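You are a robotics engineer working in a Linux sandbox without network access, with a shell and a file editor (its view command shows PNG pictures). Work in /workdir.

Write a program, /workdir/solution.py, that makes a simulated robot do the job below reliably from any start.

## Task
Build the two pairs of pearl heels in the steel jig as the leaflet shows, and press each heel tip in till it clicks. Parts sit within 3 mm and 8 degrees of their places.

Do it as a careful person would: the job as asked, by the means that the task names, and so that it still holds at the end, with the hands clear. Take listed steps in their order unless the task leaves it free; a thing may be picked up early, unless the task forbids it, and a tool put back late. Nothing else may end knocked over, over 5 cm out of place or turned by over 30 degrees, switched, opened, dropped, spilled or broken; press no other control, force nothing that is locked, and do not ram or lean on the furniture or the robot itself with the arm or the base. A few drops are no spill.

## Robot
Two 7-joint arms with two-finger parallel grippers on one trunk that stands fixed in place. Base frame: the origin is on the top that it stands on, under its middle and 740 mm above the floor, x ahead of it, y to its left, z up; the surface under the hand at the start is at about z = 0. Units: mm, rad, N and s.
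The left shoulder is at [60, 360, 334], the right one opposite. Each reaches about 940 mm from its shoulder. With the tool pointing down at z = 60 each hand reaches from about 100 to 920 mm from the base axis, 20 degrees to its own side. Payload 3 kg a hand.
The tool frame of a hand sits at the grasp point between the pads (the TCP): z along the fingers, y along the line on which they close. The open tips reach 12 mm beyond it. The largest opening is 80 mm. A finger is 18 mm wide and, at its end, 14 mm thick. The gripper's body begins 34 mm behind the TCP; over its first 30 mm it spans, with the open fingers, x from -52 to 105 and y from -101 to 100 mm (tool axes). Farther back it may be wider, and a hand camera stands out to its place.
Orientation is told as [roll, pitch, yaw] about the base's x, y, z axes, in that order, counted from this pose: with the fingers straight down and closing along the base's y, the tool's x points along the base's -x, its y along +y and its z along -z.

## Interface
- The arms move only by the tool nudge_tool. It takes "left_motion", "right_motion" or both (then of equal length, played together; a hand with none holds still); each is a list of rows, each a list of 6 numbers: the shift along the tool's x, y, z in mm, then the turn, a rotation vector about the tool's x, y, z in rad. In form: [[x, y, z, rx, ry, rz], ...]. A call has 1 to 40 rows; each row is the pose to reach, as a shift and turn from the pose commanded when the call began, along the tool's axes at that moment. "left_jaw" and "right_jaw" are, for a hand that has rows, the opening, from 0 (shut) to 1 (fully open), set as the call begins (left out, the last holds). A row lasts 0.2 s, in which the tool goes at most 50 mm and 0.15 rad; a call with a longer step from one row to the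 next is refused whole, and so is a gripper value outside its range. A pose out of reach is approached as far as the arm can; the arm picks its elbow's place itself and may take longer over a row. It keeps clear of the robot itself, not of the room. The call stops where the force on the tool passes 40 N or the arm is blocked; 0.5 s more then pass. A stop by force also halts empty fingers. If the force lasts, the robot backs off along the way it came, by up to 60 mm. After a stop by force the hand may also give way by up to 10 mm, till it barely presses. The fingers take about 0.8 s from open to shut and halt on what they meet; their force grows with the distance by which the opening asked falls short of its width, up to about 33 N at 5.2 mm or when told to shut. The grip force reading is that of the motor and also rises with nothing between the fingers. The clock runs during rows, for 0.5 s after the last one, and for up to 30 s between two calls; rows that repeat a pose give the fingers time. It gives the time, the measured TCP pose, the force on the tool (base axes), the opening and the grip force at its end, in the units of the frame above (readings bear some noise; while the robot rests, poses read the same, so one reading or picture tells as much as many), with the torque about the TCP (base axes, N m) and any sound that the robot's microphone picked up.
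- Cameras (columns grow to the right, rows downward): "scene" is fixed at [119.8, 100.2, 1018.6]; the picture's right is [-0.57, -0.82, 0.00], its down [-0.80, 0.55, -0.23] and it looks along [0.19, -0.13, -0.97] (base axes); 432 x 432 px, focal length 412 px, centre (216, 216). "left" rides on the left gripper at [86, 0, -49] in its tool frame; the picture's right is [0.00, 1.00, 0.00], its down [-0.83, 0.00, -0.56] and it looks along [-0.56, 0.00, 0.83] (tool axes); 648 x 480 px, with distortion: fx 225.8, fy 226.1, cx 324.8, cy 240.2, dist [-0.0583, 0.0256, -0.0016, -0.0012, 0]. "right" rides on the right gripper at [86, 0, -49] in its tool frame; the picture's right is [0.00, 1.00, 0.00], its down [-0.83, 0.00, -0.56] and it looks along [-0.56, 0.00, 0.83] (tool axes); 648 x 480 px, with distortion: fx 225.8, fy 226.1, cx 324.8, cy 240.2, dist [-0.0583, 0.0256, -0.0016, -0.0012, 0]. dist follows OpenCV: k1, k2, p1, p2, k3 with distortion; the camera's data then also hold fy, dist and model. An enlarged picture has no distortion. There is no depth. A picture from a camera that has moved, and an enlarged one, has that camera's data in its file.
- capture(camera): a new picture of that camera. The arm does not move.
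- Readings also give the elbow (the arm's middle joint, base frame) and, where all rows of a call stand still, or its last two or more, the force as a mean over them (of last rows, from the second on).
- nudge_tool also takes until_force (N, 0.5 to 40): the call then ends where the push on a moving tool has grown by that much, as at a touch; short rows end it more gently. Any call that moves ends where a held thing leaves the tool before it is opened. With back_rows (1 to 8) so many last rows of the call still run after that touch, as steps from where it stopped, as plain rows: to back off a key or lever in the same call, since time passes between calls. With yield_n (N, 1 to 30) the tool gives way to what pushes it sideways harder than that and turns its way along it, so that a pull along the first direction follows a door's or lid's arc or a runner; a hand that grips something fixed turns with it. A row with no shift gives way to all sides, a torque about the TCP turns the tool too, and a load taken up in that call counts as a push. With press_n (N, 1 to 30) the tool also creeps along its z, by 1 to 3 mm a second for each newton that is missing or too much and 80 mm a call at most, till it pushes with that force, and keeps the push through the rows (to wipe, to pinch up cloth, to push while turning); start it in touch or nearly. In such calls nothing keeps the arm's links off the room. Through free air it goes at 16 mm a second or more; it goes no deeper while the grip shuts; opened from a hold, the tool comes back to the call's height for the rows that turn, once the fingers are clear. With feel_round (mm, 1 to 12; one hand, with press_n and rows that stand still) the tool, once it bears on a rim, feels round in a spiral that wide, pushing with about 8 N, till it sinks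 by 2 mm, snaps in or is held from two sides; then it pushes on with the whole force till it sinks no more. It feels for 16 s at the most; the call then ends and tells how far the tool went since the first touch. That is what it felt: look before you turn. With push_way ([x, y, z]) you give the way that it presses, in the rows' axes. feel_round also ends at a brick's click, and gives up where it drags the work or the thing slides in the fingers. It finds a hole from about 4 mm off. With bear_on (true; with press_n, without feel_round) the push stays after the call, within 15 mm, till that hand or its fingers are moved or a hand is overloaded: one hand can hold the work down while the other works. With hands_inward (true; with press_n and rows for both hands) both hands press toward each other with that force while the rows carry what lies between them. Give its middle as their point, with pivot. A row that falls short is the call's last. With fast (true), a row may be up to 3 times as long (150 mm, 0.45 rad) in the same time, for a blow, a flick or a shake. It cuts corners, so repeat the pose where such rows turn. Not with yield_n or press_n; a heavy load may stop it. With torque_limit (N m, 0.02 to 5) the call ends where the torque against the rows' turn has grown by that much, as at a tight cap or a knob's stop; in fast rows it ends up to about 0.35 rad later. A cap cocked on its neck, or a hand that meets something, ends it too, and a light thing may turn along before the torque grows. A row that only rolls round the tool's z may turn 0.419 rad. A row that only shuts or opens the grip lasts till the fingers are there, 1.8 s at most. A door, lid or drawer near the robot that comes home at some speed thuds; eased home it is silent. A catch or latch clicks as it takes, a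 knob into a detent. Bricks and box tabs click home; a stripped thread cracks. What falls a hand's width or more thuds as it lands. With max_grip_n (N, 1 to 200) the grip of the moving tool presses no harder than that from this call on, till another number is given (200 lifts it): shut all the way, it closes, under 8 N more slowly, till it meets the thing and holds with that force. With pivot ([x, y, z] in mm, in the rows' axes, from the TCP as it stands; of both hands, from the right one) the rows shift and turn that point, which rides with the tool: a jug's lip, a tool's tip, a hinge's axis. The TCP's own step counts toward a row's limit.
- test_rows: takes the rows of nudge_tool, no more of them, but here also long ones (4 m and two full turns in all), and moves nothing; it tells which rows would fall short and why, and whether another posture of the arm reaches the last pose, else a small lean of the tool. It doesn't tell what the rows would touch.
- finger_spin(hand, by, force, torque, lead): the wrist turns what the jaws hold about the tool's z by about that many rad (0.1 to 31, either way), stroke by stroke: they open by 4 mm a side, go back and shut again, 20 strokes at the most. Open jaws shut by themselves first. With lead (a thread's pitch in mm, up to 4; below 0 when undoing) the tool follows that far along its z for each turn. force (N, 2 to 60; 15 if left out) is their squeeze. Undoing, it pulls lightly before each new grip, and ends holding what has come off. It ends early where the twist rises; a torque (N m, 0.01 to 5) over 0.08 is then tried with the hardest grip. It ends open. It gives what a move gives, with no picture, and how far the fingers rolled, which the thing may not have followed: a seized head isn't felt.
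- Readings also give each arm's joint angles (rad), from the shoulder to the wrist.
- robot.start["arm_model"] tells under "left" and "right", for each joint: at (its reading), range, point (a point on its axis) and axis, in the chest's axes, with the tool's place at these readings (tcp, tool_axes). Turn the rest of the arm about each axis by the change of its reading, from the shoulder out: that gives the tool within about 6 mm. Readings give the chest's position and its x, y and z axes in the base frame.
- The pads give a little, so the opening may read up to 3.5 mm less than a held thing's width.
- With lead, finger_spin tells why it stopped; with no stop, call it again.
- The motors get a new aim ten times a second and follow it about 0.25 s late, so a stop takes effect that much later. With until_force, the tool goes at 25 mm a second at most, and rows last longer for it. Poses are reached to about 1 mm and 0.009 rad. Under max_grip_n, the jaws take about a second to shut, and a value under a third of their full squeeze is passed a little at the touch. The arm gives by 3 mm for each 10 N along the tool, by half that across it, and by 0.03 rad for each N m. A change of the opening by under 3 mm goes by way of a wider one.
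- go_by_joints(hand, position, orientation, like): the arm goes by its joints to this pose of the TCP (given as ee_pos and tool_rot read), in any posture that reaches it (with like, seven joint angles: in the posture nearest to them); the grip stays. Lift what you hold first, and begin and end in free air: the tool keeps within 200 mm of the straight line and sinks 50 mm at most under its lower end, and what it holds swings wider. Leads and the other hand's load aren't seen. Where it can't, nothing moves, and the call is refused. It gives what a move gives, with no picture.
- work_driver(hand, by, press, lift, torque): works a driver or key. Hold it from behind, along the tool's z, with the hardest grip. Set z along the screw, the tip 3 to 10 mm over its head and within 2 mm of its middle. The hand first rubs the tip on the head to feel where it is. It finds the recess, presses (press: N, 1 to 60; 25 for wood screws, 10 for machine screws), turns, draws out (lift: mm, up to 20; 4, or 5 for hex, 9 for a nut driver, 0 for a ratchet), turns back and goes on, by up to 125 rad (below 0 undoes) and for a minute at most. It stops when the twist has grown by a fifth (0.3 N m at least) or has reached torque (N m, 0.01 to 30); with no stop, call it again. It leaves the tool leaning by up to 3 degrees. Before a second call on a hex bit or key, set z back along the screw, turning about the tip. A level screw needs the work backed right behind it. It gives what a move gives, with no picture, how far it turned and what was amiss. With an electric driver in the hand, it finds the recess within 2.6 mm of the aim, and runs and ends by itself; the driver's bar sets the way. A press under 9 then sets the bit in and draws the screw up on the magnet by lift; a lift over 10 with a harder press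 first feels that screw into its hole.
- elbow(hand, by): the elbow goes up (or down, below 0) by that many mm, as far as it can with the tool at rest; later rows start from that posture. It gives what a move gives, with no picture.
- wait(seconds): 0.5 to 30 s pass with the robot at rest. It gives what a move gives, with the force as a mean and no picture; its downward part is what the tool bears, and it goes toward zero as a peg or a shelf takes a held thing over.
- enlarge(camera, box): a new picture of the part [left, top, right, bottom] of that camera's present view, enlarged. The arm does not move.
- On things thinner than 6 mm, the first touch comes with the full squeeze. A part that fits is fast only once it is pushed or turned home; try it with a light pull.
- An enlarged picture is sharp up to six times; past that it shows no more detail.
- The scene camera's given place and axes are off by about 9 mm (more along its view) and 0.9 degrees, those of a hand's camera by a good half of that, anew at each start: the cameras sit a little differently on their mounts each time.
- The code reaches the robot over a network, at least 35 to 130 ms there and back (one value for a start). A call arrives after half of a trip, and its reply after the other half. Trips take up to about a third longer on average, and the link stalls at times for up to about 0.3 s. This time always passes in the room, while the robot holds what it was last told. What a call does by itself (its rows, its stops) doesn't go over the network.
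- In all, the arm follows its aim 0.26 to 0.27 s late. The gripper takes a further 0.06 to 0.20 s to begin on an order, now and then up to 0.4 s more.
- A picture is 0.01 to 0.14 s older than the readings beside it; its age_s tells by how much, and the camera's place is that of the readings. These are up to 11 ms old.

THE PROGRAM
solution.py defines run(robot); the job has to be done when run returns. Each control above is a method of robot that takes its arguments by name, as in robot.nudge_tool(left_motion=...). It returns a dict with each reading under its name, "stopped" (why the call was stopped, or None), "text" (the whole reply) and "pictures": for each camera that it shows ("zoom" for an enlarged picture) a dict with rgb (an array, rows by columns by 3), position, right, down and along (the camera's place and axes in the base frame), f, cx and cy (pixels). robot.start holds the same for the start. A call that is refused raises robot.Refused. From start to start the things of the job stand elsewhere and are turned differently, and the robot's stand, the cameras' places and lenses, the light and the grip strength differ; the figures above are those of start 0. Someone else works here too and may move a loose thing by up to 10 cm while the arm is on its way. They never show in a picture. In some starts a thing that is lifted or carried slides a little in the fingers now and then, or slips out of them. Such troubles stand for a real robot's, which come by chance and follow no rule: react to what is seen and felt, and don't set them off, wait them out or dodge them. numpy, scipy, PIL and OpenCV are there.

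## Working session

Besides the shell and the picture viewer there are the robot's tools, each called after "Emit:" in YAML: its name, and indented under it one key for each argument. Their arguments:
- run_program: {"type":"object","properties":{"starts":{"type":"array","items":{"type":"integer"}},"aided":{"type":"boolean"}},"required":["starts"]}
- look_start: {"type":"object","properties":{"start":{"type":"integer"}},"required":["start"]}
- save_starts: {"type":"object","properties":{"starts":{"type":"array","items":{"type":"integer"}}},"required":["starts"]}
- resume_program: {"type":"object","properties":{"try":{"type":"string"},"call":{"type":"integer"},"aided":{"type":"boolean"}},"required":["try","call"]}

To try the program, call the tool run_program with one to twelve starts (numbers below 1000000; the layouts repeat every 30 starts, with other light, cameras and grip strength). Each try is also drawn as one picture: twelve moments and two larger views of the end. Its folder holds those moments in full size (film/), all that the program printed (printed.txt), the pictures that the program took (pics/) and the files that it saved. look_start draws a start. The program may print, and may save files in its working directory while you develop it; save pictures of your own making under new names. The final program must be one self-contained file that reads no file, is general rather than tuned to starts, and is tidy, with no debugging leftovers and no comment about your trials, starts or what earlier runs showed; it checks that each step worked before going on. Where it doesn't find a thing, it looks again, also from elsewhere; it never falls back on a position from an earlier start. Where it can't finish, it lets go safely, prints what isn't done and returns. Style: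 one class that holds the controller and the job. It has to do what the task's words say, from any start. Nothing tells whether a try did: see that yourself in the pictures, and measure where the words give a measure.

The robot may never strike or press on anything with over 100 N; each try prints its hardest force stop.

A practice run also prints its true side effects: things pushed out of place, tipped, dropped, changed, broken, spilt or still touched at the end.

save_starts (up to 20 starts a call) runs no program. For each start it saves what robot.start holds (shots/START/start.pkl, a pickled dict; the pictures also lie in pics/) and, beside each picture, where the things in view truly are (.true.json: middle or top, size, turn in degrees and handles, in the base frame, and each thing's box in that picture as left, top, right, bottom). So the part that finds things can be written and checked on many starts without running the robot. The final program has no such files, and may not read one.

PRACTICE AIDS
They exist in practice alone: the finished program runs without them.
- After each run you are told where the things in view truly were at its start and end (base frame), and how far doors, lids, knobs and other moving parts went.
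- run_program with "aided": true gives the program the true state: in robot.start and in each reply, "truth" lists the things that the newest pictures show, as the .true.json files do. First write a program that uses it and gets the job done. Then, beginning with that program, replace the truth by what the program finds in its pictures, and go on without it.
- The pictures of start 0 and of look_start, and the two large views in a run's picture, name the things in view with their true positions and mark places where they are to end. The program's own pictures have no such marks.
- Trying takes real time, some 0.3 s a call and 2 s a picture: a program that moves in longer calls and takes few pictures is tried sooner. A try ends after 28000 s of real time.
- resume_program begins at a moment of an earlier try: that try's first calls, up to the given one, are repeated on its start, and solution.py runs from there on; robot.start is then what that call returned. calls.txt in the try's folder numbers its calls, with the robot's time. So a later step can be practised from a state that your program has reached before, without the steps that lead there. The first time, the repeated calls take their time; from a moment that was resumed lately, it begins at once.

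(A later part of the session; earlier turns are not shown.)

```bash
cd /workdir && cat src/30* src/40*
```

```text
# ---------------------------------------------------------------- finding the parts

def ground_height(supports, points):
    """The height of the table, or of the highest of these level boxes, under each point."""
    heights = np.zeros(len(points))
    for solid in supports:
        inside = (abs((points - solid.pose[:3, 3]) @ solid.pose[:3, :2]) < solid.half[:2]).all(1)
        heights = np.maximum(heights, inside * (solid.pose[2, 3] + solid.half[2]))
    return heights


def resting_height(kind, axes):
    """How high a part's origin lies over a level support, for each direction of its axis."""
    z, r = np.transpose(SHAPES[kind].outer)
    rise = axes[:, 2:]
    return (r * np.sqrt(np.maximum(1 - rise ** 2, 0)) - z * rise).max(1)


def resting(kind, supports, slack):
    """A prior for fit(): the part rests on the supports, to within `slack` mm."""
    def equations(poses):
        rows = np.zeros((len(poses), 1, 6))
        rows[:, 0, 2] = 1 / slack
        height = ground_height(supports, poses[:, :3, 3]) + resting_height(kind, poses[:, :3, 2])
        return rows, (height - poses[:, 2, 3])[:, None] / slack
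    return equations


def upright(kind, supports, slack):
    """A prior for fit(): the part stands on the supports, to within `slack` mm."""
    def equations(poses):
        rows = np.zeros((len(poses), 3, 6))
        rows[:, 0, 2], rows[:, 1, 3], rows[:, 2, 4] = 1 / slack, 1 / 0.002, 1 / 0.002
        height = ground_height(supports, poses[:, :3, 3]) - SHAPES[kind].bottom
        return rows, np.c_[(height - poses[:, 2, 3]) / slack, np.cross(poses[:, :3, 2], UP)[:, :2] / 0.002]
    return equations


def middle_of(kind, pose):
    return pose[..., :3, 3] + pose[..., :3, 2] * (SHAPES[kind].middle if kind in SHAPES else 0)


def pixel_scale(view, point):
    """Pixels for each mm at a point."""
    return view.f / np.linalg.norm(point - view.pose[:3, 3])


def edge_field(view, point, blur):
    """For each pixel, twice the direction of the edges within about `blur` mm, weighted by their clarity."""
    scale = pixel_scale(view, point)
    image, sigma = smoothed(view, 0.3 * scale)
    across, down = (cv2.Sobel(image, cv2.CV_32F, *order) * sigma / 4 for order in ((1, 0), (0, 1)))
    xx, yy, xy = dot(across, across), dot(down, down), dot(across, down)
    return cv2.GaussianBlur(np.stack([xx - yy, 2 * xy], -1) / (xx + yy + 20)[..., None], (0, 0), blur * scale)


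def edge_weights(view, points, across):
    """Twice the direction in which a contour is crossed in the picture, to be matched with edge_field()."""
    way = unit(project(view, points + 0.1 * across) - project(view, points))
    return np.c_[way[:, 0] ** 2 - way[:, 1] ** 2, 2 * way[:, 0] * way[:, 1]]


def support(view, kind, pose, blur):
    """How well the picture's edges follow a thing's contour: about 0 by chance, 1 at best."""
    found = measure(view, MODELS[kind], pose[None], blur)
    edges = sample(edge_field(view, pose[:3, 3], blur), project(view, found.points))
    return dot(edges, edge_weights(view, found.points, found.across)) @ found.length / max(found.length.sum(), 1)


def likely_poses(view, kind, axes, places, supports, spacing, count):
    """The poses, out of a part resting with each of the axes at each of the places, that meet the most edges."""
    centre, middle = places.mean(0), SHAPES[kind].middle
    field = edge_field(view, centre, 0.45 * spacing)
    heights = resting_height(kind, axes)[:, None] * UP
    poses = frame(centre * (1, 1, 0) + heights - middle * axes * (1, 1, 0), [swing(UP, axis) for axis in axes])
    shifts = (places - centre) * (1, 1, 0) + ground_height(supports, places)[:, None] * UP
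    points, across, seen, _, length = MODELS[kind](np.einsum('hji,hj->hi', poses[:, :3, :3], view.pose[:3, 3] - poses[:, :3, 3]))
    scores = np.zeros((len(axes), len(places)))
    for k, pose in enumerate(poses):
        some = np.flatnonzero(seen[k])[::1 + int(spacing > 2)]
        contour = carry(pose, points[k, some])
        weights = edge_weights(view, contour, across[k, some] @ pose[:3, :3].T) * length[some, None]
        local, moves = (contour - view.pose[:3, 3]) @ view.pose[:3, :3], shifts @ view.pose[:3, :3]
        local = local.astype(np.float32) + moves.astype(np.float32)[:, None]
        edges = sample(field, local[..., :2] * (np.float32(view.f) / local[..., 2:]) + view.centre.astype(np.float32))
        scores[k] = edges.reshape(len(places), -1) @ weights.ravel() / np.sqrt(length[some].sum())
    axis, place = np.unravel_index(np.argsort(-scores, None)[:40 * count], scores.shape)
    marks = np.c_[places[place, :2], axes[axis] * SHAPES[kind].top * 0.7]
    chosen = []
    for k, mark in enumerate(marks):
        if len(chosen) < count and (not chosen or np.linalg.norm(marks[chosen] - mark, axis=1).min() > 1.5 * spacing):
            chosen.append(k)
    return shifted(poses[axis[chosen]], shifts[place[chosen]])


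def places_round(point, radius, spacing):
    steps = np.arange(-(radius // spacing), radius // spacing + 1) * spacing
    x, y = (one.ravel() for one in np.meshgrid(steps, steps))
    return (point + np.c_[x, y, 0 * x])[np.hypot(x, y) <= radius]


def best_fit(views, kind, starts, prior, reaches=(2.5, 1.8, 1.2, 0.8, 0.6)):
    """The best of many start poses, drawn onto the pictures; the poorer ones are dropped on the way."""
    poses = np.array(starts).reshape(-1, 4, 4)
    for count, reach in enumerate(reaches):
        if kind == 'block' and count == len(reaches) - 3:
            poses = np.concatenate([poses[:3] @ frame(rotation=turn(UP * yaw)) for yaw in np.arange(12) * np.pi / 6])
        poses, explained, share = fit(views, MODELS[kind], poses, [reach] * 2, prior)
        order = np.argsort(-explained * share)[:max(len(poses) // 2, 4)]
        poses, explained, share = poses[order], explained[order], share[order]
    return Record(kind=kind, pose=poses[0], share=share[0], merit=explained[0] * share[0] / len(views))


def refine(view, model, starts, prior, reaches=(3, 2) + FINE):
    """The best of a few start poses that are near the truth, drawn onto a picture, and the share that it explains."""
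    poses, explained, share = fit([view], model, starts, np.repeat(reaches, 2), prior)
    best = np.argmax(explained * share)
    return poses[best], share[best]


def tilted_axes(kind):
    """The directions that a resting part's axis may have."""
    axes = sphere_directions({'ring': 150, 'pearl': 300, 'block': 250, 'tip': 100}[kind])
    if kind == 'block':
        leaning = sphere_directions(1200)
        return np.vstack([leaning[leaning[:, 2] > 0.9], axes[(axes[:, 2] < 0.2) & (axes[:, 2] > -0.5)]])
    return axes[axes[:, 2] > {'ring': 0.6, 'pearl': 0.0, 'tip': -1.0}[kind]]


def outline_mask(view, solids, grow):
    """The pixels that the solids cover, each grown by `grow` mm."""
    mask = np.zeros(view.rgb.shape[:2], np.uint8)
    around = np.arange(16) * np.pi / 8
    for solid in solids:
        section = np.c_[np.cos(around), np.sin(around)] if solid.round else np.array([(1, 1), (1, -1), (-1, -1), (-1, 1)])
        corners = carry(solid.pose, np.vstack([np.c_[section, np.full(len(section), z)] for z in (-1, 1)]) * (solid.half + grow))
        pixels = np.clip(project(view, corners), -2e4, 2e4)
        cv2.fillConvexPoly(mask, cv2.convexHull(pixels.astype(np.int32)), 1)
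    return mask > 0


def busy_spots(view, jig, known):
    """Pixels round which the picture has edges that the mat, the table and the known solids don't account for."""
    rows, columns = view.rgb.shape[:2]
    grid = np.stack(np.meshgrid(np.arange(columns), np.arange(rows)), -1)
    ground = on_level(view, grid, MAT_TOP)
    scale = view.f / np.linalg.norm(ground[rows // 2, columns // 2] - view.pose[:3, 3])
    image, sigma = smoothed(view, 0.7 * scale)
    slopes = np.stack([cv2.Sobel(image, cv2.CV_32F, *order) for order in ((1, 0), (0, 1))], -1) * sigma / 4
    power = (slopes ** 2).mean(2).sum(-1)
    local = (ground - jig[:3, 3]) @ jig[:3, :3]
    outside = (abs(local[..., :2]) - MAT_HALF).max(-1)
    table = (on_level(view, grid, 0) - jig[:3, 3]) @ jig[:3, :3]
    border = (outside > -8.5) & ((abs(table[..., :2]) - MAT_HALF).max(-1) < 6)
    bench = (local[..., 0] > -345) & (local[..., 0] < 300) & (abs(local[..., 1]) < 560)
    clear = unhidden(view, ground[::4, ::4].reshape(-1, 3)).reshape(ground[::4, ::4].shape[:2])
    clear = cv2.resize(cv2.erode(clear.astype(np.uint8), np.ones((5, 5))), (columns, rows)) > 0
    busy = power ** 2 / (power ** 2 + 3.0 ** 4) * (bench & clear & ~border & ~outline_mask(view, known, 2.5))
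    busy = cv2.GaussianBlur(busy.astype(np.float32), (0, 0), 8 * scale)
    peaks = (busy > 0.09) & (busy == cv2.dilate(busy, np.ones((int(14 * scale) | 1,) * 2)))
    return grid[peaks][np.argsort(-busy[peaks])]


def surface_colours(view, found):
    """Colours all over a part's body, as colour_features() gives them."""
    z, r = np.transpose(SHAPES[found.kind].outer)
    body = z[r > 5]
    heights, around = np.meshgrid(np.linspace(body[0], min(body[-1], 20), 12) * 0.85, np.arange(24) * np.pi / 12)
    radii = 0.85 * np.minimum(np.interp(heights, z, r), SHAPES[found.kind].flat)
    points = carry(found.pose, np.stack([radii * np.cos(around), radii * np.sin(around), heights], -1).reshape(-1, 3))
    return colour_features(sample(view.rgb, project(view, points[unhidden(view, points)]))).reshape(-1, 3)


def believable(view, found, solids):
    """Whether a fitted part shows enough of its contour, none of the green mat within it, and has room to be there."""
    colours, balls = surface_colours(view, found), balls_of(found.kind)
    found.trust = (found.share + support(view, found.kind, found.pose, 0.3)) / 2
    return (found.trust > 0.33 and len(colours) > 100 and np.mean(colours[:, 1] > 0.155) < 0.25
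            and room_gaps(solids, carry(found.pose[None], balls[:, :3]), balls[:, 3])[0] > -4.5)


def identify(view, point, radius, kinds, supports, solids):
    """The part within `radius` of a point that best explains the picture, or None."""
    found = [best_fit([view], kind, likely_poses(view, kind, UP[None], places_round(point, radius, 1.5), supports, 1.5, 4),
                      upright(kind, supports, 0.5)) for kind in kinds]
    found = [one for one in found if believable(view, one, solids)]
    best = max(found, key=lambda one: one.merit, default=None)
    if best is None or best.share < 0.62:
        for kind in kinds:
            starts = likely_poses(view, kind, tilted_axes(kind), places_round(point, radius, 2.5), supports, 2.5, 16)
            one = best_fit([view], kind, starts, resting(kind, supports, 3))
            one.merit /= 1.15
            found += [one] * int(believable(view, one, solids))
    return max(found, key=lambda one: one.merit, default=None)


def refit(views, thing):
    """A part's pose from close pictures; it is taken to stand upright unless a lean fits clearly better."""
    free = best_fit(views, thing.kind, thing.pose, resting(thing.kind, thing.supports, 3), FINE)
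    start = frame(free.pose[:3, 3], swing(free.pose[:3, 2], UP) @ free.pose[:3, :3])
    standing = best_fit(views, thing.kind, start, upright(thing.kind, thing.supports, 1), FINE)
    return standing if 1.15 * standing.merit > free.merit else free


def mat_colour(views):
    colours = np.concatenate([colour_features(view.rgb[::4, ::4]).reshape(-1, 3) for view in views])
    return np.median(colours[colours[:, 1] > 0.13], 0)


def colour_of(view, found, mat):
    """The name of a part's colour, judged against that of the mat."""
    brightness, green, blue = np.median(surface_colours(view, found), 0) - mat * (1, 0, 1)
    return {'block': 'pink' if green < -0.12 else 'silver', 'ring': 'gold' if blue < -0.42 else 'silver',
            'pearl': 'white' if brightness - 2 * blue > 0.33 else 'grey', 'tip': 'black'}[found.kind]


def fit_keeper(view, starts, rough, reaches, doubt):
    """The lying keeper in a picture, or None. It is taken to be level unless a lean fits `doubt` times better."""
    flat = frame(rough[:3, 3], swing(rough[:3, 2], UP) @ rough[:3, :3])
    level, leaning = (best_fit([view], 'keeper', starts, held_near(near, 10, lean), reaches) for near, lean in ((flat, 0.001), (rough, 0.1)))
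    found = level if doubt * level.merit > leaning.merit else leaning
    return found if found.share > 0.3 else None


def locate_keeper(view, jig):
    """The keeper, fitted to the largest blue patch in front of the leaflet, or None."""
    corner, pixel = jig[:2, 3] - (200, 400), 2.0
    image, valid = top_view(view, corner, (385, 800), pixel, 27)
    blue = cv2.morphologyEx((valid & (colour_features(image)[..., 2] > 0.35)).astype(np.uint8), cv2.MORPH_OPEN, np.ones((2, 2)))
    _, labels, stats, _ = cv2.connectedComponentsWithStats(blue)
    areas = stats[1:, cv2.CC_STAT_AREA] * pixel ** 2
    if not len(areas) or areas.max() < 4000:
        return None
    cells = np.argwhere(labels == 1 + areas.argmax()) * pixel + corner
    along = np.linalg.eigh(np.cov(cells.T))[1][:, 1]
    axes = turn(UP * (np.arctan2(*(along * np.sign(along @ jig[:2, 1]))[::-1]) - np.pi / 2))
    local = cells @ axes[:2, :2]
    rough = frame(axes @ np.r_[(local.min(0) + local.max(0)) / 2, 25], axes)
    sight = unit(view.pose[:3, 3] - rough[:3, 3])
    starts = [shifted(rough, sight * rise + axes[:, 1] * y) for rise in (-12, 0, 12) for y in (-4, 0, 4)]
    return fit_keeper(view, starts, rough, (5, 3, 2, 1.2, 0.8), 2.5)


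# ---------------------------------------------------------------- arm, hand and room
# The robot is modelled by balls (x, y, z, radius), the room by boxes and upright cylinders.

def finger_balls(opening):
    tip = [(x, y, z, 2.0) for x in (-7, 0, 7) for y in (2, 7, 12) for z in (10, 3, -4)]
    shank = [(x, y, z, 5.5) for x in (-5, 5) for y, z in ((11, -11), (15, -19), (20, -27))]
    one = np.array(tip + shank) + (0, opening / 2, 0, 0)
    return np.vstack([one, one * (1, -1, 1, 1)])


HAND_BALLS = np.array(
    [(x * (1 - 0.3 * (abs(y) > 90)), y, -41, 7) for x in (-14, 0, 14) for y in np.linspace(-94, 94, 19)]
    + [(0, y, z, 23) for y in np.linspace(-79, 79, 9) for z in (-60, -88)]
    + [(x, y, z, 8) for x in (-45, -32) for y in (-10, 0, 10) for z in (-53, -77)]
    + [(92, y, -63, 20) for y in (-4, 4)] + [(65, 0, -78, 9), (45, 0, -88, 9)]
    + [(0, 0, z, 48) for z in (-135, -175, -215, -250)] + [(0, y, -132, 26) for y in (-72, 72)], float)
HAND_HULL = np.vstack([HAND_BALLS[HAND_BALLS[:, 3] >= 20], [(0, y, z, 16) for y in (-45, 0, 45) for z in (-2, -25)],
                       [(0, y, -48, 18) for y in (-86, 86)], [(-36, 0, -65, 20)]])
TRUNK_BALLS = np.array([(0, 0, z, 42) for z in range(60, 1100, 40)] + [(0, 0, 15, 52)], float)


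def hand_screens(opening):
    """Boxes, in the tool's frame, that hide things from the hand's camera."""
    side = opening / 2
    boxes = [((-9.6, side - 0.5, -7), (9.6, side + 15, 12.6)), ((-11, side + 5, -18), (11, side + 22, -5)),
             ((-11, side + 10, -40), (11, side + 29, -17))]
    boxes += [((a[0], -b[1], a[2]), (b[0], -a[1], b[2])) for a, b in boxes]
    return np.array(boxes + [((-23, -103, -110), (23, 103, -33))], float)


def make_arm(model, chest):
    """Joint axes and balls of one arm at its start posture."""
    points, axes = carry(chest, np.array(model['point'])), unit(model['axis']) @ chest[:3, :3].T
    tool = chest @ frame(model['tcp'], Rotation.from_matrix(np.transpose(model['tool_axes'])).as_matrix())
    shoulder, elbow, wrist = points[1], points[3], points[5]
    upper, fore = unit(points[2] - shoulder), axes[4] * np.sign(axes[4] @ (wrist - elbow))
    balls = [(0, shoulder * (1, 1, 0) + (x, 0, z), r)
             for x, z, r in ((-2, 15, 76), (-70, 30, 85), (0, 75, 66), (0, 130, 60), (0, 180, 60), (0, 230, 62), (0, 280, 64))]
    balls += [(0, shoulder * (1, 1, 0) + (x, y, 5), 24) for x in (-5, -35) for y in (-72, 72)]
    balls += [(1, shoulder + axes[1] * side, 60) for side in (-68, 0, 68)]
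    balls += [(2, shoulder + upper * along, 60) for along in (70, 130, 190, 250)]
    balls += [(3, elbow + axes[3] * side, 60) for side in (-52, 52)]
    balls += [(5, wrist - fore * back + axes[5] * side, r) for back, side, r in (
        (340, 0, 60), (280, 0, 56), (225, 0, 54), (165, 45, 42), (110, 72, 36), (55, 80, 40), (0, 78, 52))]
    balls += [(6, wrist, 54), (6, (wrist + tool[:3, 3] - WRIST * tool[:3, 2]) / 2, 52)]
    link, centre, radius = (np.array(column) for column in zip(*balls))
    low, high = np.transpose(model['range'])
    twists = np.zeros((7, 4, 4))
    twists[:, :3, :3], twists[:, :3, 3] = np.cross(np.eye(3), axes[:, None]), np.cross(points, axes)
    return Record(at=np.array(model['at']), low=low, high=high, points=points, axes=axes, twists=twists, tool=tool,
                  base=shoulder * (1, 1, 0), link=link, centre=centre, radius=radius.astype(float), yaw_sign=np.sign(axes[0, 2]))


def link_poses(arm, joints):
    """How each link (n, 8) has moved from the start posture."""
    angles = (joints - arm.at)[..., None, None]
    turns = np.eye(4) + np.sin(angles) * arm.twists + (1 - np.cos(angles)) * (arm.twists @ arm.twists)
    links = np.tile(np.eye(4), (len(joints), 8, 1, 1))
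    for k in range(7):
        links[:, k + 1] = links[:, k] @ turns[:, k]
    return links


def tool_pose(arm, joints):
    return link_poses(arm, np.atleast_2d(joints))[:, 7] @ arm.tool


def arm_balls(arm, joints):
    """Centres of the arm's balls (n, m, 3) and the tool's poses."""
    links = link_poses(arm, np.atleast_2d(joints))
    moved = links[:, arm.link]
    return np.einsum('nmij,mj->nmi', moved[..., :3, :3], arm.centre) + moved[..., :3, 3], links[:, 7] @ arm.tool


def solve_joints(arm, goals, joints, rounds=16, margin=0.06):
    """Joint angles for the goals, from the given ones on, and which goals they reach."""
    joints = np.array(joints, float)
    for _ in range(rounds + 1):
        links = link_poses(arm, joints)
        tool = links[:, 7] @ arm.tool
        error = np.c_[(goals[..., :3, 3] - tool[:, :3, 3]) / 300,
                      turn_vector(goals[..., :3, :3] @ np.swapaxes(tool[:, :3, :3], 1, 2))]
        if abs(error).max() < 2e-4:
            break
        axes = np.einsum('nkij,kj->nki', links[:, :7, :3, :3], arm.axes)
        points = np.einsum('nkij,kj->nki', links[:, :7, :3, :3], arm.points) + links[:, :7, :3, 3]
        columns = np.concatenate([np.cross(axes, tool[:, None, :3, 3] - points) / 300, axes], 2)
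        for _ in range(2):
            step = (columns @ np.linalg.solve(np.swapaxes(columns, 1, 2) @ columns + 4e-4 * np.eye(6), error[..., None]))[..., 0]
            stuck = ((joints <= arm.low + margin) & (step < 0)) | ((joints >= arm.high - margin) & (step > 0))
            if not stuck.any():
                break
            columns = columns * ~stuck[..., None]
        step /= np.maximum(1, abs(step).max(1, keepdims=True) / 0.5)
        joints = np.clip(joints + step, arm.low + margin, arm.high - margin)
    return joints, np.linalg.norm(error, axis=1) < 3e-3


def joint_seeds(arm, tools, swivel):
    """Rough joint angles for tool poses, with the elbow swung aside by `swivel`."""
    wrist = tools[:, :3, 3] - WRIST * tools[:, :3, 2] - arm.base
    reach = np.hypot(wrist[:, 0], wrist[:, 1])
    seeds = np.zeros((len(tools), 7))
    seeds[:, 1] = np.interp(reach, (150, 400, 750), (-0.2, 0.2, 1.1)) - np.clip(wrist[:, 2] - 330, 0, 400) / 450
    seeds[:, 3] = np.interp(np.linalg.norm(wrist - (0, 0, 334), axis=1), (200, 450, 720), (2.95, 2.25, 0.8))
    seeds[:, 0], seeds[:, 2] = arm.yaw_sign * np.arctan2(wrist[:, 1], wrist[:, 0]) - swivel, swivel
    seeds[:, 5] = np.pi - seeds[:, 1] - seeds[:, 3]
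    axes = tool_pose(arm, seeds)[:, :3, :3]
    spin = arm.yaw_sign * np.arctan2(dot(tools[:, :3, 0], axes[..., 1]), dot(tools[:, :3, 0], axes[..., 0]))
    middle = (arm.low[6] + arm.high[6]) / 2
    seeds[:, 6] = (spin - middle + np.pi) % (2 * np.pi) - np.pi + middle
    return np.clip(seeds, arm.low + 0.1, arm.high - 0.1)


def strain(arm, joints):
    """A cost for postures near the joints' ends, stretched out or twisted."""
    slack = np.minimum(joints - arm.low, arm.high - joints)
    return (12 * (np.maximum(0.4 - slack, 0) ** 2).sum(1) + 4 * np.maximum(1.1 - joints[:, 3], 0) ** 2
            + 0.15 * abs(joints[:, 2]) + 0.1 * abs(joints[:, 4]))


def robot_balls(arm, joints):
    """Arm and hand as few balls: centres (n, m, 3), radii and the link of each."""
    centres, tools = arm_balls(arm, joints)
    return (np.concatenate([centres, carry(tools, HAND_HULL[:, :3])], 1), np.r_[arm.radius, HAND_HULL[:, 3]],
            np.r_[arm.link, np.full(len(HAND_HULL), 7)])


def ball_gaps(centres, radii, others, other_radii):
    """The smallest gap between two sets of balls, for each posture."""
    squares = dot(centres, centres)[..., None] + dot(others, others)[..., None, :] - 2 * centres @ np.swapaxes(others, -1, -2)
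    return (np.sqrt(np.maximum(squares, 0)) - radii[:, None] - other_radii).min((-1, -2))


def box(pose, low, high):
    low, high = np.array(low, float), np.array(high, float)
    return Record(pose=pose @ frame((low + high) / 2), half=(high - low) / 2, round=False)


def cylinder(pose, radius, low, high):
    return Record(pose=pose @ frame(UP * (low + high) / 2), half=np.array([radius, radius, (high - low) / 2]), round=True)


def solids_of(kind, pose):
    if kind == 'keeper':
        return [box(pose, -KEEPER_HALF, KEEPER_HALF)]
    tiers = {'block': [(21.7, 0, 10), (18.5, 10, 16), (14.5, 16, 21), (12.5, 21, SHOULDER), (4, SHOULDER, TUBE_TOP)],
             'ring': [(12.5, -3.75, 3.75)], 'pearl': [(15, -7, 7), (12.5, -13, 13)],
             'tip': [(9, -5.5, 6), (1.6, -17.4, -5.5)]}[kind]
    return [cylinder(pose, *tier) for tier in tiers]


def balls_of(kind):
    """Balls that stand for a carried thing, in its own frame."""
    if kind == 'keeper':
        return np.array([(x, y, 0, 6) for x in (-21, 0, 21) for y in np.linspace(-141, 141, 19)], float)
    return np.array({'block': [(14 * np.cos(a), 14 * np.sin(a), 7, 8) for a in np.arange(8) * np.pi / 4],
                     'ring': [(8 * np.cos(a), 8 * np.sin(a), 0, 4.5) for a in np.arange(8) * np.pi / 4],
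                     'pearl': [(0, 0, 0, 15)], 'tip': [(0, 0, 0, 10), (0, 0, -14, 3.5)]}[kind], float)


def room_gaps(solids, centres, radii, floor=0.0, most=40.0):
    """The smallest gap between balls (n, m, 3) and the solids or a floor, for each of the n; `most` at the most."""
    points, radii = np.ascontiguousarray(centres.reshape(-1, 3).T), np.tile(radii, len(centres))
    gaps = np.minimum(points[2] - radii - floor, most)
    low, high = points - radii - most, points + radii + most
    lowest, highest = low.min(1), high.max(1)
    for solid in solids:
        middle, extent = solid.pose[:3, 3], abs(solid.pose[:3, :3]) @ solid.half
        if (middle + extent < lowest).any() or (middle - extent > highest).any():
            continue
        near = np.flatnonzero((low[2] < middle[2] + extent[2]) & (low[1] < middle[1] + extent[1]) & (high[1] > middle[1] - extent[1])
                              & (low[0] < middle[0] + extent[0]) & (high[0] > middle[0] - extent[0]))
        local = abs(solid.pose[:3, :3].T @ (points[:, near] - middle[:, None]))
        excess = np.array([np.hypot(local[0], local[1]), local[2]]) - solid.half[1:, None] if solid.round else local - solid.half[:, None]
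        distance = np.sqrt((np.maximum(excess, 0) ** 2).sum(0)) + np.minimum(excess.max(0), 0)
        gaps[near] = np.minimum(gaps[near], distance - radii[near])
    return gaps.reshape(len(centres), -1).min(1)


def fixtures(jig):
    """What stands fixed on the mat and behind it: jig, tip rack, pegs, the keeper's spacers and the leaflet."""
    leaflet = jig @ frame((170, -14, 0), turn((0, 0.35, 0)))
    solids = [box(jig, (-46, -150, 0), (36, 150, POCKET_FLOOR)), box(jig, (-30, -116, 0), (30, 116, POCKET_RIM)),
              box(jig, (-122, -95, 0), (-98, 95, 21)), box(leaflet, (0, -218, 0), (12, 218, 285))]
    for y in (POST_Y, -POST_Y):
        solids += [cylinder(jig @ frame((0, y, 0)), 8, 0, POST_SHOULDER), cylinder(jig @ frame((0, y, 0)), 4, 0, POST_TOP),
                   box(jig, (95, np.sign(y) * 112 - 5, 0), (135, np.sign(y) * 112 + 5, SPACER_TOP))]
    return solids + [cylinder(jig @ frame((-105, y, 0)), 3.2, 0, 17) for y in (-280, -210, 210, 280)]


def robot_feet(arms):
    return [cylinder(np.eye(4), 52, 0, 20), cylinder(np.eye(4), 42, 0, 150)] + [
        solid for arm in arms for solid in (cylinder(frame(arm.base), 73, 0, 30), cylinder(frame(arm.base), 60, 0, 200),
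                                            box(frame(arm.base), (-150, -95, 0), (20, 95, 20)))]


def mat_solid(jig):
    return box(jig, np.r_[-MAT_HALF, 0], np.r_[MAT_HALF, MAT_TOP])


def surroundings(jig):
    """The back of the leaflet, the wall and the bench beside the mat."""
    return [box(jig, (262, -232, 0), (370, 204, 262)),
            box(jig, (370, -1500, 0), (900, 1500, 1500)), box(jig, (30, 540, 0), (400, 1500, 230)),
            box(jig, (-400, 500, 0), (400, 1500, 15))]


def line_of_poses(start, goal, stride):
    """Poses along a straight move, the start left out."""
    shift, spin = goal[:3, 3] - start[:3, 3], turn_vector(goal[:3, :3] @ start[:3, :3].T)
    count = int(np.ceil(max(np.linalg.norm(shift) / stride, np.linalg.norm(spin) / 0.1, 1)))
    shares = np.arange(1, count + 1)[:, None] / count
    return frame(start[:3, 3] + shares * shift, turn(shares * spin) @ start[:3, :3])


def joint_line(arm, start, goal):
    """Postures along a straight move of the joints, some 20 mm apart at the hand."""
    places = tool_pose(arm, np.linspace(start, goal, 7))[:, :3, 3]
    length = np.linalg.norm(np.diff(places, axis=0), axis=1).sum() + 110 * abs(goal - start)[4:].sum()
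    return np.linspace(start, goal, int(length / 20) + 3)


def short_legs(arm, start, goal):
    """A straight move of the joints, cut up so that the tool keeps near a straight line in each leg."""
    places = tool_pose(arm, np.linspace(start, goal, 9))[:, :3, 3]
    bow = np.linalg.norm(places - np.linspace(places[0], places[-1], 9), axis=1).max()
    if bow < 130 and places[:, 2].min() > min(places[0, 2], places[-1, 2]) - 30:
        return [goal]
    return short_legs(arm, start, (start + goal) / 2) + short_legs(arm, (start + goal) / 2, goal)


def via_postures(arm, start, goal):
    """Raised, drawn back and opened variants of the postures between two."""
    vias = []
    for between in np.linspace(start, goal, 5):
        for back, unfold in ((0.15, 0), (0.35, 0), (0.7, 0), (0.5, -0.4), (0, 0.3), (0.2, 0.3), (0.3, 0.8), (0.9, 0.3)):
            raised = between - np.array([0, back, 0, unfold, 0, -back - unfold, 0])
            level = np.array([raised[0] + raised[2], raised[1], 0, raised[3], 0, np.pi - raised[1] - raised[3], raised[6]])
            vias += [raised, level]
    return np.clip(vias, arm.low + 0.15, arm.high - 0.15)


def viewing_pose(mount, point, offset, yaw):
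    """The tool pose that puts the camera at `offset` from a point and shows that point clear of the fingers."""
    level = tool_axes(yaw=yaw)
    sight = mount[:3, :3] @ unit((0, -0.2, 1))
    axes = swing(level @ sight, -unit(offset)) @ level
    return frame(point + offset - axes @ mount[:3, 3], axes)
```

```bash
cd /workdir && cat src/45* src/50* src/60*
```

```text
# ---------------------------------------------------------------- grips and places

def width_of(kind):
    return SHAPES[kind].width if kind in SHAPES else 2 * KEEPER_HALF[0]


def grips(kind):
    """Ways to hold a part with the pads parallel to its axis: its poses in the tool's frame, their leans and costs."""
    shape = SHAPES[kind]
    lean, x, z = (one.ravel() for one in np.meshgrid(np.radians(np.arange(-180, 180, 15)), (-6, -3, 0, 3, 6), (0, 3, 6, 7.5, 9, 10.5)))
    axes = turn(lean[:, None] * (0, 1, 0)) @ TOOL_DOWN
    poses = frame(np.c_[x, 0 * x, z] - np.mean(shape.grip) * axes[:, :, 2], axes)
    line = carry(poses, np.linspace(*shape.grip, 21)[:, None] * UP)
    covered = ((abs(line[..., 0]) < 8.5) & (line[..., 2] > -7) & (line[..., 2] < 11.8)).mean(1)
    lowest = carry(inverse(poses), np.array([(-9.0, 0, 12), (9, 0, 12)]))[..., 2].min(1)
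    good = (covered > 0.55) & (lowest > shape.floor - 0.01)
    return poses[good], lean[good], (3 * (1 - covered) + 1.2 * abs(lean) + 0.06 * abs(x) + 0.03 * z)[good]


def grasps(kind, pose):
    """Tool poses from which a resting part can be taken, cheapest first: tool, cost, lean and spin about the part."""
    poses, leans, costs = grips(kind)
    level = spun_toward(pose, np.cross(UP, pose[:3, 2]) + (0, 1e-3, 0))
    tools = (level @ spins(24)[:, None] @ inverse(poses)).reshape(-1, 4, 4)
    spin, index = np.divmod(np.arange(len(tools)), len(poses))
    tilt, bank = angle_between(tools[:, :3, 2], -UP), abs(tools[:, 2, 1])
    costs = costs[index] + 0.5 * tilt + 1.2 * tilt ** 2 + 2 * bank
    if kind == 'block':
        costs += 0.6 * np.maximum(tools[:, :3, 0] @ pose[:3, 0], 0)
    return [Record(tool=tools[k], cost=costs[k], lean=leans[index[k]], spin=spin[k])
            for k in np.argsort(costs) if tilt[k] < 1.1 and bank[k] < 0.45]


def keeper_grasps(thing, jig):
    """Grasps across the keeper, with the hand leaning away from the leaflet."""
    level = thing.pose @ spins(2)[int(thing.pose[:3, 0] @ jig[:3, 0] < 0)]
    plans = []
    for lean in (0.0, 0.06, 0.09, 0.12, 0.15):
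        for opening in (58, 62, 66):
            for y in (0, -58, 58):
                for spin, yaw in enumerate((np.pi / 2, -np.pi / 2)):
                    axes = turn((0, -lean, 0)) @ tool_axes(yaw=yaw)
                    far_tip = np.array([KEEPER_HALF[0] + 3, y, max(lean * 20 - 5.5, MAT_TOP + 2 + lean * 80 - level[2, 3])])
                    tool = level @ frame(far_tip - axes @ (0, np.sign(axes[0, 1]) * opening / 2, 12), axes)
                    plans.append(Record(tool=tool, opening=opening, lean=lean, spin=(spin, y, opening),
                                        cost=2 * lean + abs(y) / 58 + (opening - 58) / 12))
    return plans


def way_up(tools):
    """The steepest way out along the pads."""
    return unit(UP - tools[..., :3, 1] * tools[..., 2:3, 1])


def lowest_point(kind):
    return SHAPES[kind].bottom if kind in SHAPES else -KEEPER_HALF[2]


def placings(kind, target, grip):
    """Tool poses that bring a held thing to a target."""
    return target @ spins({'block': 1, 'keeper': 2}.get(kind, 24)) @ inverse(grip)


def resting_tools(kind, grip):
    """Tool poses that set a held part down over the origin, upright if the hand can lean so far, or else lying."""
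    pitches = np.radians(np.arange(-60, 61, 2))
    rises = np.array([tool_axes(pitch=pitch)[2] @ grip[:3, 2] for pitch in pitches])
    if kind in ('ring', 'pearl'):
        costs = np.arccos(np.minimum(abs(rises), 1))
    else:
        costs = np.where(rises > 0.999, np.arccos(np.minimum(rises, 1)), 1 + abs(rises + 0.3 * (kind == 'block')))
    axes = tool_axes(pitch=pitches[np.argmin(costs + 0.2 * abs(pitches))])
    part = frame(rotation=axes) @ grip
    height = resting_height(kind, part[None, :3, 2])[0]
    return spins(12) @ frame(UP * height - middle_of(kind, part) * (1, 1, 0) - UP * part[2, 3], axes)


def leaflet_steps():
    """The places of the parts, in the leaflet's order. entry: how far over its place a part first meets its seat."""
    def place(kind, colour, y, bottom, entry):
        return Record(kind=kind, colour=colour, y=y, height=bottom - lowest_point(kind), entry=entry, thing=None, done=False)

    shoulder, mouth = POCKET_FLOOR + SHOULDER, POCKET_FLOOR + TUBE_TOP
    heels = list(zip(POCKET_YS, ('pink', 'pink', 'silver', 'silver')))
    steps = [place('block', colour, y, POCKET_FLOOR, POCKET_RIM - POCKET_FLOOR) for y, colour in heels]
    steps.append(place('keeper', 'blue', 0, POST_SHOULDER, POST_TOP - POST_SHOULDER))
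    stacks = {'pink': (('ring', 'gold', 0), ('pearl', 'white', 7.5)), 'silver': (('pearl', 'grey', 0), ('ring', 'silver', 26))}
    for layer in (0, 1):
        for y, heel in heels:
            kind, colour, rise = stacks[heel][layer]
            steps.append(place(kind, colour, y, shoulder + rise, mouth - shoulder - rise))
    return steps + [place('tip', 'black', y, mouth - PIN_LENGTH, PIN_LENGTH) for y in POCKET_YS]


class Setback(Exception):
    """A step did not work as planned."""


class HeelBuilder:
    """Controls both arms and does the job."""

    def __init__(self, robot):
        self.robot, self.reading = robot, robot.start
        chest = frame(self.reading['chest position'], np.transpose(self.reading['chest axes']))
        self.arms = {hand: make_arm(self.reading['arm_model'][hand], chest) for hand in HANDS}
        self.aim = {hand: self.tool(hand) for hand in HANDS}
        self.lens = {hand: self.reading['pictures'][hand] for hand in HANDS}
        self.mount = {hand: inverse(self.tool(hand)) @ camera_pose(self.lens[hand]) for hand in HANDS}
        self.mat = {}
        self.jig = None
        self.things = []
        self.blemishes = []
        self.held = None
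        self.hand = None
        self.steps = leaflet_steps()

    # ------------------------------------------------------------ readings and moves

    def tool(self, hand):
        return frame(self.reading[f'{hand}_ee_pos'], tool_axes(*self.reading[f'{hand}_tool_rot']))

    def joints(self, hand):
        return np.array(self.reading[f'{hand}_joint angles'], float)

    def opening(self, hand):
        return float(self.reading[f'{hand}_width'])

    def rows(self, hand, poses):
        steps = inverse(self.aim[hand]) @ poses
        return np.c_[steps[:, :3, 3], turn_vector(steps[:, :3, :3])].tolist()

    def note(self, hand, reading, aim):
        """Take in the reply to a move. Returns why it stopped early, or None."""
        self.reading = reading
        self.aim[hand] = self.tool(hand) if reading['stopped'] else aim
        if self.held and abs(self.opening(self.hand) - self.held.width) > 3:
            self.held.width, self.held.grip_known = self.opening(self.hand), False
            raise Setback(f'the {self.held.kind} has slipped')
        return reading['stopped']

    def nudge(self, hand, poses, opening=None, **options):
        """Run the tool through the poses. Returns why it stopped early, or None."""
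        if opening is not None:
            options[f'{hand}_jaw'] = float(np.clip(opening / WIDE_OPEN, 0, 1))
        for first in range(0, len(poses), 40):
            chunk = np.array(poses[first:first + 40])
            if self.note(hand, self.robot.nudge_tool(**{f'{hand}_motion': self.rows(hand, chunk)}, **options), chunk[-1]):
                return self.reading['stopped']
        return None

    def glide(self, hand, goal, stride=25.0, opening=None, **options):
        """Move the tool in a straight line, `stride` mm a row."""
        return self.nudge(hand, line_of_poses(self.aim[hand], goal, stride), opening, **options)

    def approach(self, hand, tool, way, distances, key=(0, 0, 0)):
        """Close in on a pose in short steps. Returns the aim for it that makes up for the arm's error at a key point."""
        errors = []
        for distance in distances:
            aim = shifted(tool, -np.mean(errors, 0)) if errors else tool
            if self.glide(hand, shifted(aim, way * distance), 2.5 if errors else 5, until_force=8):
                break
            errors.append((self.tool(hand) - self.aim[hand])[:3] @ np.r_[key, 1])
        if not errors:
            raise Setback('the hand met something on its way down')
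        return shifted(tool, -np.mean(errors[-3:], 0))

    def rise(self, hand, height=150.0):
        """Draw the hand up to that height, out of whatever it is in."""
        start, way = self.aim[hand], way_up(self.aim[hand])
        length = (height - start[2, 3]) / way[2]
        if length > 1:
            self.nudge(hand, [shifted(start, way * min(rise, length)) for rise in np.r_[3, 8, np.arange(16, length + 20, 20)]])

    def set_fingers(self, hand, opening, **options):
        self.nudge(hand, [self.aim[hand]], opening, **options)

    def reaches(self, hand, poses):
        """Whether the arm could follow straight lines through these poses."""
        return f'{hand} hand would fall short' not in self.robot.test_rows(**{f'{hand}_motion': self.rows(hand, np.array(poses))})

    # ------------------------------------------------------------ postures and routes

    def kit_solids(self, without=None):
        things = [thing for thing in self.things if thing is not without and thing is not self.held]
        return fixtures(self.jig) + [solid for thing in things for solid in solids_of(thing.kind, thing.pose)]

    def solids(self):
        return self.kit_solids() + surroundings(self.jig)

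    def robot_gaps(self, hand, joints, other_joints=None):
        """For each posture, the smallest gap of the arm to itself, the trunk and the other arm."""
        other = HANDS[hand == 'left']
        centres, radii, links = robot_balls(self.arms[hand], joints)
        others, other_radii, _ = robot_balls(self.arms[other], self.joints(other) if other_joints is None else other_joints)
        fixed, fixed_radii = np.vstack([others[0], TRUNK_BALLS[:, :3]]), np.r_[other_radii + 12, TRUNK_BALLS[:, 3]]
        return np.minimum(ball_gaps(centres[:, links >= 2], radii[links >= 2], fixed, fixed_radii),
                          ball_gaps(centres[:, links >= 6], radii[links >= 6], centres[:, links <= 2], radii[links <= 2]))

    def hand_gaps(self, tools, opening, grip=None):
        """For each tool pose, the smallest gap of the hand and its load to the room and to wherever parts may lie."""
        balls = np.vstack([HAND_BALLS, finger_balls(opening)])
        if self.held:
            load = balls_of(self.held.kind)
            balls = np.vstack([balls, np.c_[carry(self.held.grip, load[:, :3]), load[:, 3]]])
        bench = box(self.jig, (-400, -540, 0), (200, 540, 70))
        return room_gaps(self.solids() + [bench], carry(tools, balls[:, :3]), balls[:, 3])

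    def arm_gaps(self, hand, joints):
        arm = self.arms[hand]
        return room_gaps(self.solids(), arm_balls(arm, joints)[0][:, arm.link >= 3], arm.radius[arm.link >= 3])

    def postures(self, hand, tools, other_joints=None, lift=None):
        """The best joint angles for each tool pose, and their cost; it is infinite where none is clear.

        With `lift`, the angles are those of the pose shifted by it, and both poses have to be clear.
        """
        arm, count = self.arms[hand], len(tools)
        best, costs = np.zeros((count, 7)), np.full(count, np.inf)
        stages = [tools] if lift is None else [tools, shifted(tools, lift)]
        for swivel in (0.0, 0.8, -0.8):
            left = np.flatnonzero((costs > 0.4) & (np.linalg.norm(tools[:, :3, 3] - WRIST * tools[:, :3, 2] - arm.points[1], axis=1) < 800))
            if not len(left):
                break
            joints, cost = joint_seeds(arm, tools[left], swivel), 0
            for stage in stages:
                joints, solved = solve_joints(arm, stage[left], joints)
                gaps = np.minimum(self.robot_gaps(hand, joints, other_joints), self.arm_gaps(hand, joints) - 10)
                cost = np.maximum(cost, np.where(solved & (gaps > 3), strain(arm, joints) + 2 * np.maximum(1 - gaps / 45, 0) ** 2, np.inf))
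            better = cost < costs[left]
            best[left[better]], costs[left[better]] = joints[better], cost[better]
        return best, costs

    def route(self, hand, goal):
        """Postures that lead to the goal's by clear, straight moves of the joints; None where there is no way."""
        arm, start, opening = self.arms[hand], self.joints(hand), self.opening(hand)

        def gaps(joints):
            room = np.minimum(self.hand_gaps(tool_pose(arm, joints), opening), self.arm_gaps(hand, joints))
            return np.c_[room, self.robot_gaps(hand, joints)]

        wanted = np.minimum(gaps(np.array([start, goal])).min(0) - 3, (25, 20))
        nodes = np.array([start, goal])
        if (gaps(joint_line(arm, start, goal)) < wanted).any():
            vias = via_postures(arm, start, goal)
            nodes = np.vstack([nodes, vias[(gaps(vias) > wanted + 5).all(1)]])
        spans = np.linalg.norm((nodes[:, None] - nodes) * JOINT_WEIGHTS, axis=2) + 0.3
        queue, came_from, checks = [(0.0, 0.0, 0, 0)], {}, 0
        while queue and checks < 400:
            _, cost, node, parent = heapq.heappop(queue)
            if node in came_from:
                continue
            checks += 1
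            if node and len(nodes) > 2 and (gaps(joint_line(arm, nodes[parent], nodes[node])) < wanted).any():
                continue
            came_from[node] = parent
            if node == 1:
                path = [1]
                while path[0]:
                    path.insert(0, came_from[path[0]])
                return [joints for a, b in zip(path, path[1:]) for joints in short_legs(arm, nodes[a], nodes[b])]
            for other in set(range(len(nodes))) - set(came_from):
                total = cost + spans[node, other]
                heapq.heappush(queue, (total + 1.5 * spans[other, 1], total, other, node))
        return None

    def travel(self, hand, joints, goal=None):
        """Go through free air to a posture; `goal` is the exact tool pose wanted there. Tells whether it got there."""
        legs = self.route(hand, joints)
        if legs is None:
            return False
        poses = tool_pose(self.arms[hand], np.array(legs))
        if goal is not None:
            poses[-1] = goal
        for leg, pose in zip(legs, poses):
            angles = Rotation.from_matrix(pose[:3, :3] @ TOOL_DOWN).as_euler('xyz')
            try:
                reading = self.robot.go_by_joints(hand=hand, position=pose[:3, 3].tolist(),
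                                                  orientation=angles.tolist(), like=leg.tolist())
            except self.robot.Refused:
                return False
            if self.note(hand, reading, pose):
                return False
        return True

    def travel_to_best(self, hand, tools, costs):
        """Go to the cheapest of these tool poses that can be reached. Returns its index, or None."""
        joints, effort = self.postures(hand, tools)
        costs = costs + effort + 0.15 * np.linalg.norm((joints - self.joints(hand)) * JOINT_WEIGHTS, axis=1)
        costs[self.hand_gaps(tools, self.opening(hand)) < 15] = np.inf
        for k in np.argsort(costs)[:5]:
            if np.isfinite(costs[k]) and self.travel(hand, joints[k], tools[k]):
                return k
        return None

    def use(self, hand):
        """Make way for a hand: park the other arm, high and leaning back."""
        other = HANDS[hand == 'left']
        if abs(self.joints(other) - PARKED).max() > 0.3 and not self.travel(other, PARKED):
            raise Setback(f'the {other} arm cannot be parked')
        self.hand = hand

    # ------------------------------------------------------------ sight

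    def look(self, hand, point, radius):
        """An enlarged picture of the hand's camera that shows `radius` mm round a point."""
        lens, tool = self.lens[hand], self.tool(hand)
        rows, columns = lens['rgb'].shape[:2]
        local = carry(inverse(tool @ self.mount[hand]), np.array([point], float))[0]
        slope = local[:2] / max(local[2], 10)
        square = min(slope @ slope, 2.0)
        middle = (lens['cx'], lens['cy']) + lens['f'] * slope * (1 + lens['dist'][0] * square + lens['dist'][1] * square ** 2)
        half = np.array([columns, rows]) * np.clip(lens['f'] * radius * np.sqrt(1 + square) / max(local[2], 10) / rows, 1 / 12, 0.45)
        middle = np.clip(middle, half, (columns, rows) - half)
        picture = self.robot.enlarge(camera=hand, box=np.r_[middle - half, middle + half].astype(int).tolist())['pictures']['zoom']
        return make_view(picture, tool @ self.mount[hand], tool, self.opening(hand))

    def stand_over(self, hand, point, distance, side=UP, yaw=None, spread=0.35):
        """Bring the hand's camera to that distance from a point, on the given side of it or near that side."""
        sides = sphere_directions(400)
        sides = np.vstack([unit(side), sides[angle_between(sides, side) < spread]])
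        yaws = np.arange(12) * np.pi / 6 if yaw is None else yaw + np.array([0, -0.3, 0.3])
        tools = np.array([viewing_pose(self.mount[hand], point, one * distance, angle) for one in sides for angle in yaws])
        costs = np.repeat(3 * angle_between(sides, side), len(yaws)) + 0.8 * angle_between(tools[:, :3, 2], -UP) ** 2
        return self.travel_to_best(hand, tools, costs) is not None

    def calibrate(self, hand):
        """Find how the hand's camera sits on the tool, and the jig's exact pose."""
        heading = np.arctan2(*(self.jig[:3, 3] - self.arms[hand].base)[1::-1])
        views, seen_at = [], []
        for y, yaw, side in CALIBRATION_VIEWS:
            point = carry(self.jig, np.array([(0, y, POCKET_RIM)]))[0]
            if self.stand_over(hand, point, 200, turn(UP * heading) @ side, heading + yaw, 0.3):
                view = self.look(hand, point * 0.4 + (self.jig[:3, 3] + UP * POCKET_RIM) * 0.6, 125)
                pose = locate_jig(view)
                if pose is not None:
                    views.append(view)
                    seen_at.append(pose)
        if len(views) >= 3:
            mount, jig, quality = calibrate(views, *rough_calibration(views, seen_at, self.mount[hand]), (2.5, 1.5, 0.8, 0.5, 0.4))
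            log('calibrate', hand, len(views), quality, mount[:3, 3])
            if quality > 0.6:
                self.mount[hand], self.jig, self.mat[hand] = mount, jig, mat_colour(views)

    # ------------------------------------------------------------ keeping track of the loose things

    def loose(self, kind=None, colour=None):
        return [thing for thing in self.things if not thing.placed and thing is not self.held
                and kind in (None, thing.kind) and colour in (None, thing.colour)]

    def forget(self, things):
        self.things = [thing for thing in self.things if not any(thing is other for other in things)]

    def examine(self, hand, point, radius, kinds=tuple(SHAPES), supports=None):
        """Look closely for a part round a point and note it. Returns it, with the picture as its view, or None."""
        supports = supports or [mat_solid(self.jig)]
        view = self.look(hand, point, radius + 22 + 12 * (kinds == ('block',)))
        fixed = fixtures(self.jig) + robot_feet(self.arms.values()) + [
            solid for thing in self.things if thing.placed or thing.kind == 'keeper' for solid in solids_of(thing.kind, thing.pose)]
        found = identify(view, point, radius, kinds, supports, fixed)
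        if found is None:
            return None
        middle = middle_of(found.kind, found.pose)
        rivals = [thing for thing in self.loose() if thing.kind in SHAPES and np.linalg.norm(
            (middle_of(thing.kind, thing.pose) - middle)[:2]) < 17]
        if any(thing.kind != found.kind and thing.merit > found.merit and support(view, thing.kind, thing.pose, 0.5) > 0.4 for thing in rivals):
            return None
        self.forget(rivals)
        found.colour, found.placed, found.view = colour_of(view, found, self.mat[hand]), False, view
        found.supports, found.tries = supports, max([thing.tries for thing in rivals], default=0)
        self.things.append(found)
        return found

    def scan(self, hand, point, radius):
        """Bring the list of loose parts up to date round a point."""
        view = self.look(hand, point, radius)
        standing = robot_feet(self.arms.values())
        for thing in self.loose():
            middle = middle_of(thing.kind, thing.pose)
            corners = middle + np.array([(20, 0, 0), (-20, 0, 0), (0, 20, 0), (0, -20, 0)])
            if thing.kind in SHAPES and unhidden(view, corners).all() and support(view, thing.kind, thing.pose, 0.8) < 0.3:
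                column, row = project(view, middle).astype(int)
                if not outline_mask(view, self.kit_solids(thing) + standing, 10)[row, column]:
                    self.forget([thing])
        examined = []
        for pixel in busy_spots(view, self.jig, self.kit_solids() + standing):
            spot = on_level(view, pixel, 15)
            if abs(spot - point)[:2].max() > radius or any(np.linalg.norm(spot - other) < 12 for other in self.blemishes):
                continue
            if not outline_mask(view, examined, 5)[pixel[1], pixel[0]]:
                found = self.examine(hand, spot, 26)
                if found:
                    examined += solids_of(found.kind, found.pose)
                else:
                    self.blemishes.append(spot)

    def missing(self):
        """The kinds and colours of which the kit has more than are accounted for."""
        sure = [(thing.kind, thing.colour) for thing in self.things if thing.trust > SURE]
        return [sort for sort, count in KIT.items() if sure.count(sort) < count]

    def survey(self, hand, side=UP, near=None):
        """Scan the bench, field by field, till the kit is complete; first round the point `near`."""
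        self.blemishes = []
        fields = carry(self.jig, np.array([(x, y, 10.0) for k, y in enumerate((-337, -112, 112, 337)) for x in (-190, 55)[::1 - 2 * (k % 2)]]))
        if near is not None:
            near = np.r_[near[:2], 10.0]
            fields = np.vstack([near, fields[np.argsort(np.linalg.norm(fields - near, axis=1))]])
        for point in fields:
            if self.missing() and self.stand_over(hand, point, 340, side):
                self.scan(hand, point, 160)

    def search_tops(self, hand, side):
        """Look for missing parts on top of the jig, the keeper and the rack, where a scan takes no notice of them."""
        base, nest, rack = fixtures(self.jig)[:3]
        keepers = [solids_of('keeper', thing.pose)[0] for thing in self.things if thing.kind == 'keeper']
        for top in [base, rack] + [solids_of('keeper', thing.pose)[0] for thing in self.loose('keeper')]:
            supports = [mat_solid(self.jig), base, nest, rack] + keepers
            if self.missing() and self.stand_over(hand, top.pose[:3, 3], 300, side):
                ys = np.linspace(20 - top.half[1], top.half[1] - 20, int(top.half[1] / 24))
                for point in carry(top.pose, np.outer(ys, (0, 1, 0))):
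                    kinds = tuple({kind for kind, _ in self.missing()})
                    point[2] = ground_height(supports, point[None])[0] + 8
                    found = kinds and self.examine(hand, point, np.hypot(top.half[0], 26), kinds, supports)
                    if found and found.trust < SURE:
                        self.forget([found])

    def take_stock(self, near=None):
        """Look over the bench till the kit is complete, if need be from several sides and with both hands."""
        hands = sorted(self.mat, key=lambda hand: hand != self.hand)
        for count, side in enumerate(SURVEY_SIDES):
            if not self.missing():
                return
            if count:
                self.forget([thing for kind, _ in self.missing() for thing in self.loose(kind)])
            self.use(hands[count % len(hands)])
            self.survey(self.hand, side, near)
            self.search_tops(self.hand, side)

    def find_keeper(self, hand):
        for side in ((-0.3, 0, 1), (-0.2, 0.5, 1), (-0.2, -0.5, 1)):
            point = carry(self.jig, np.array([(90, 0, 25.0)]))[0]
            if self.stand_over(hand, point, 360, side):
                found = locate_keeper(self.look(hand, point, 230), self.jig)
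                if found:
                    self.forget(self.loose('keeper'))
                    found.colour, found.placed, found.trust, found.tries = 'blue', False, 1.0, 0
                    self.things.append(found)
                    return found
        raise Setback('the keeper is not found')
```

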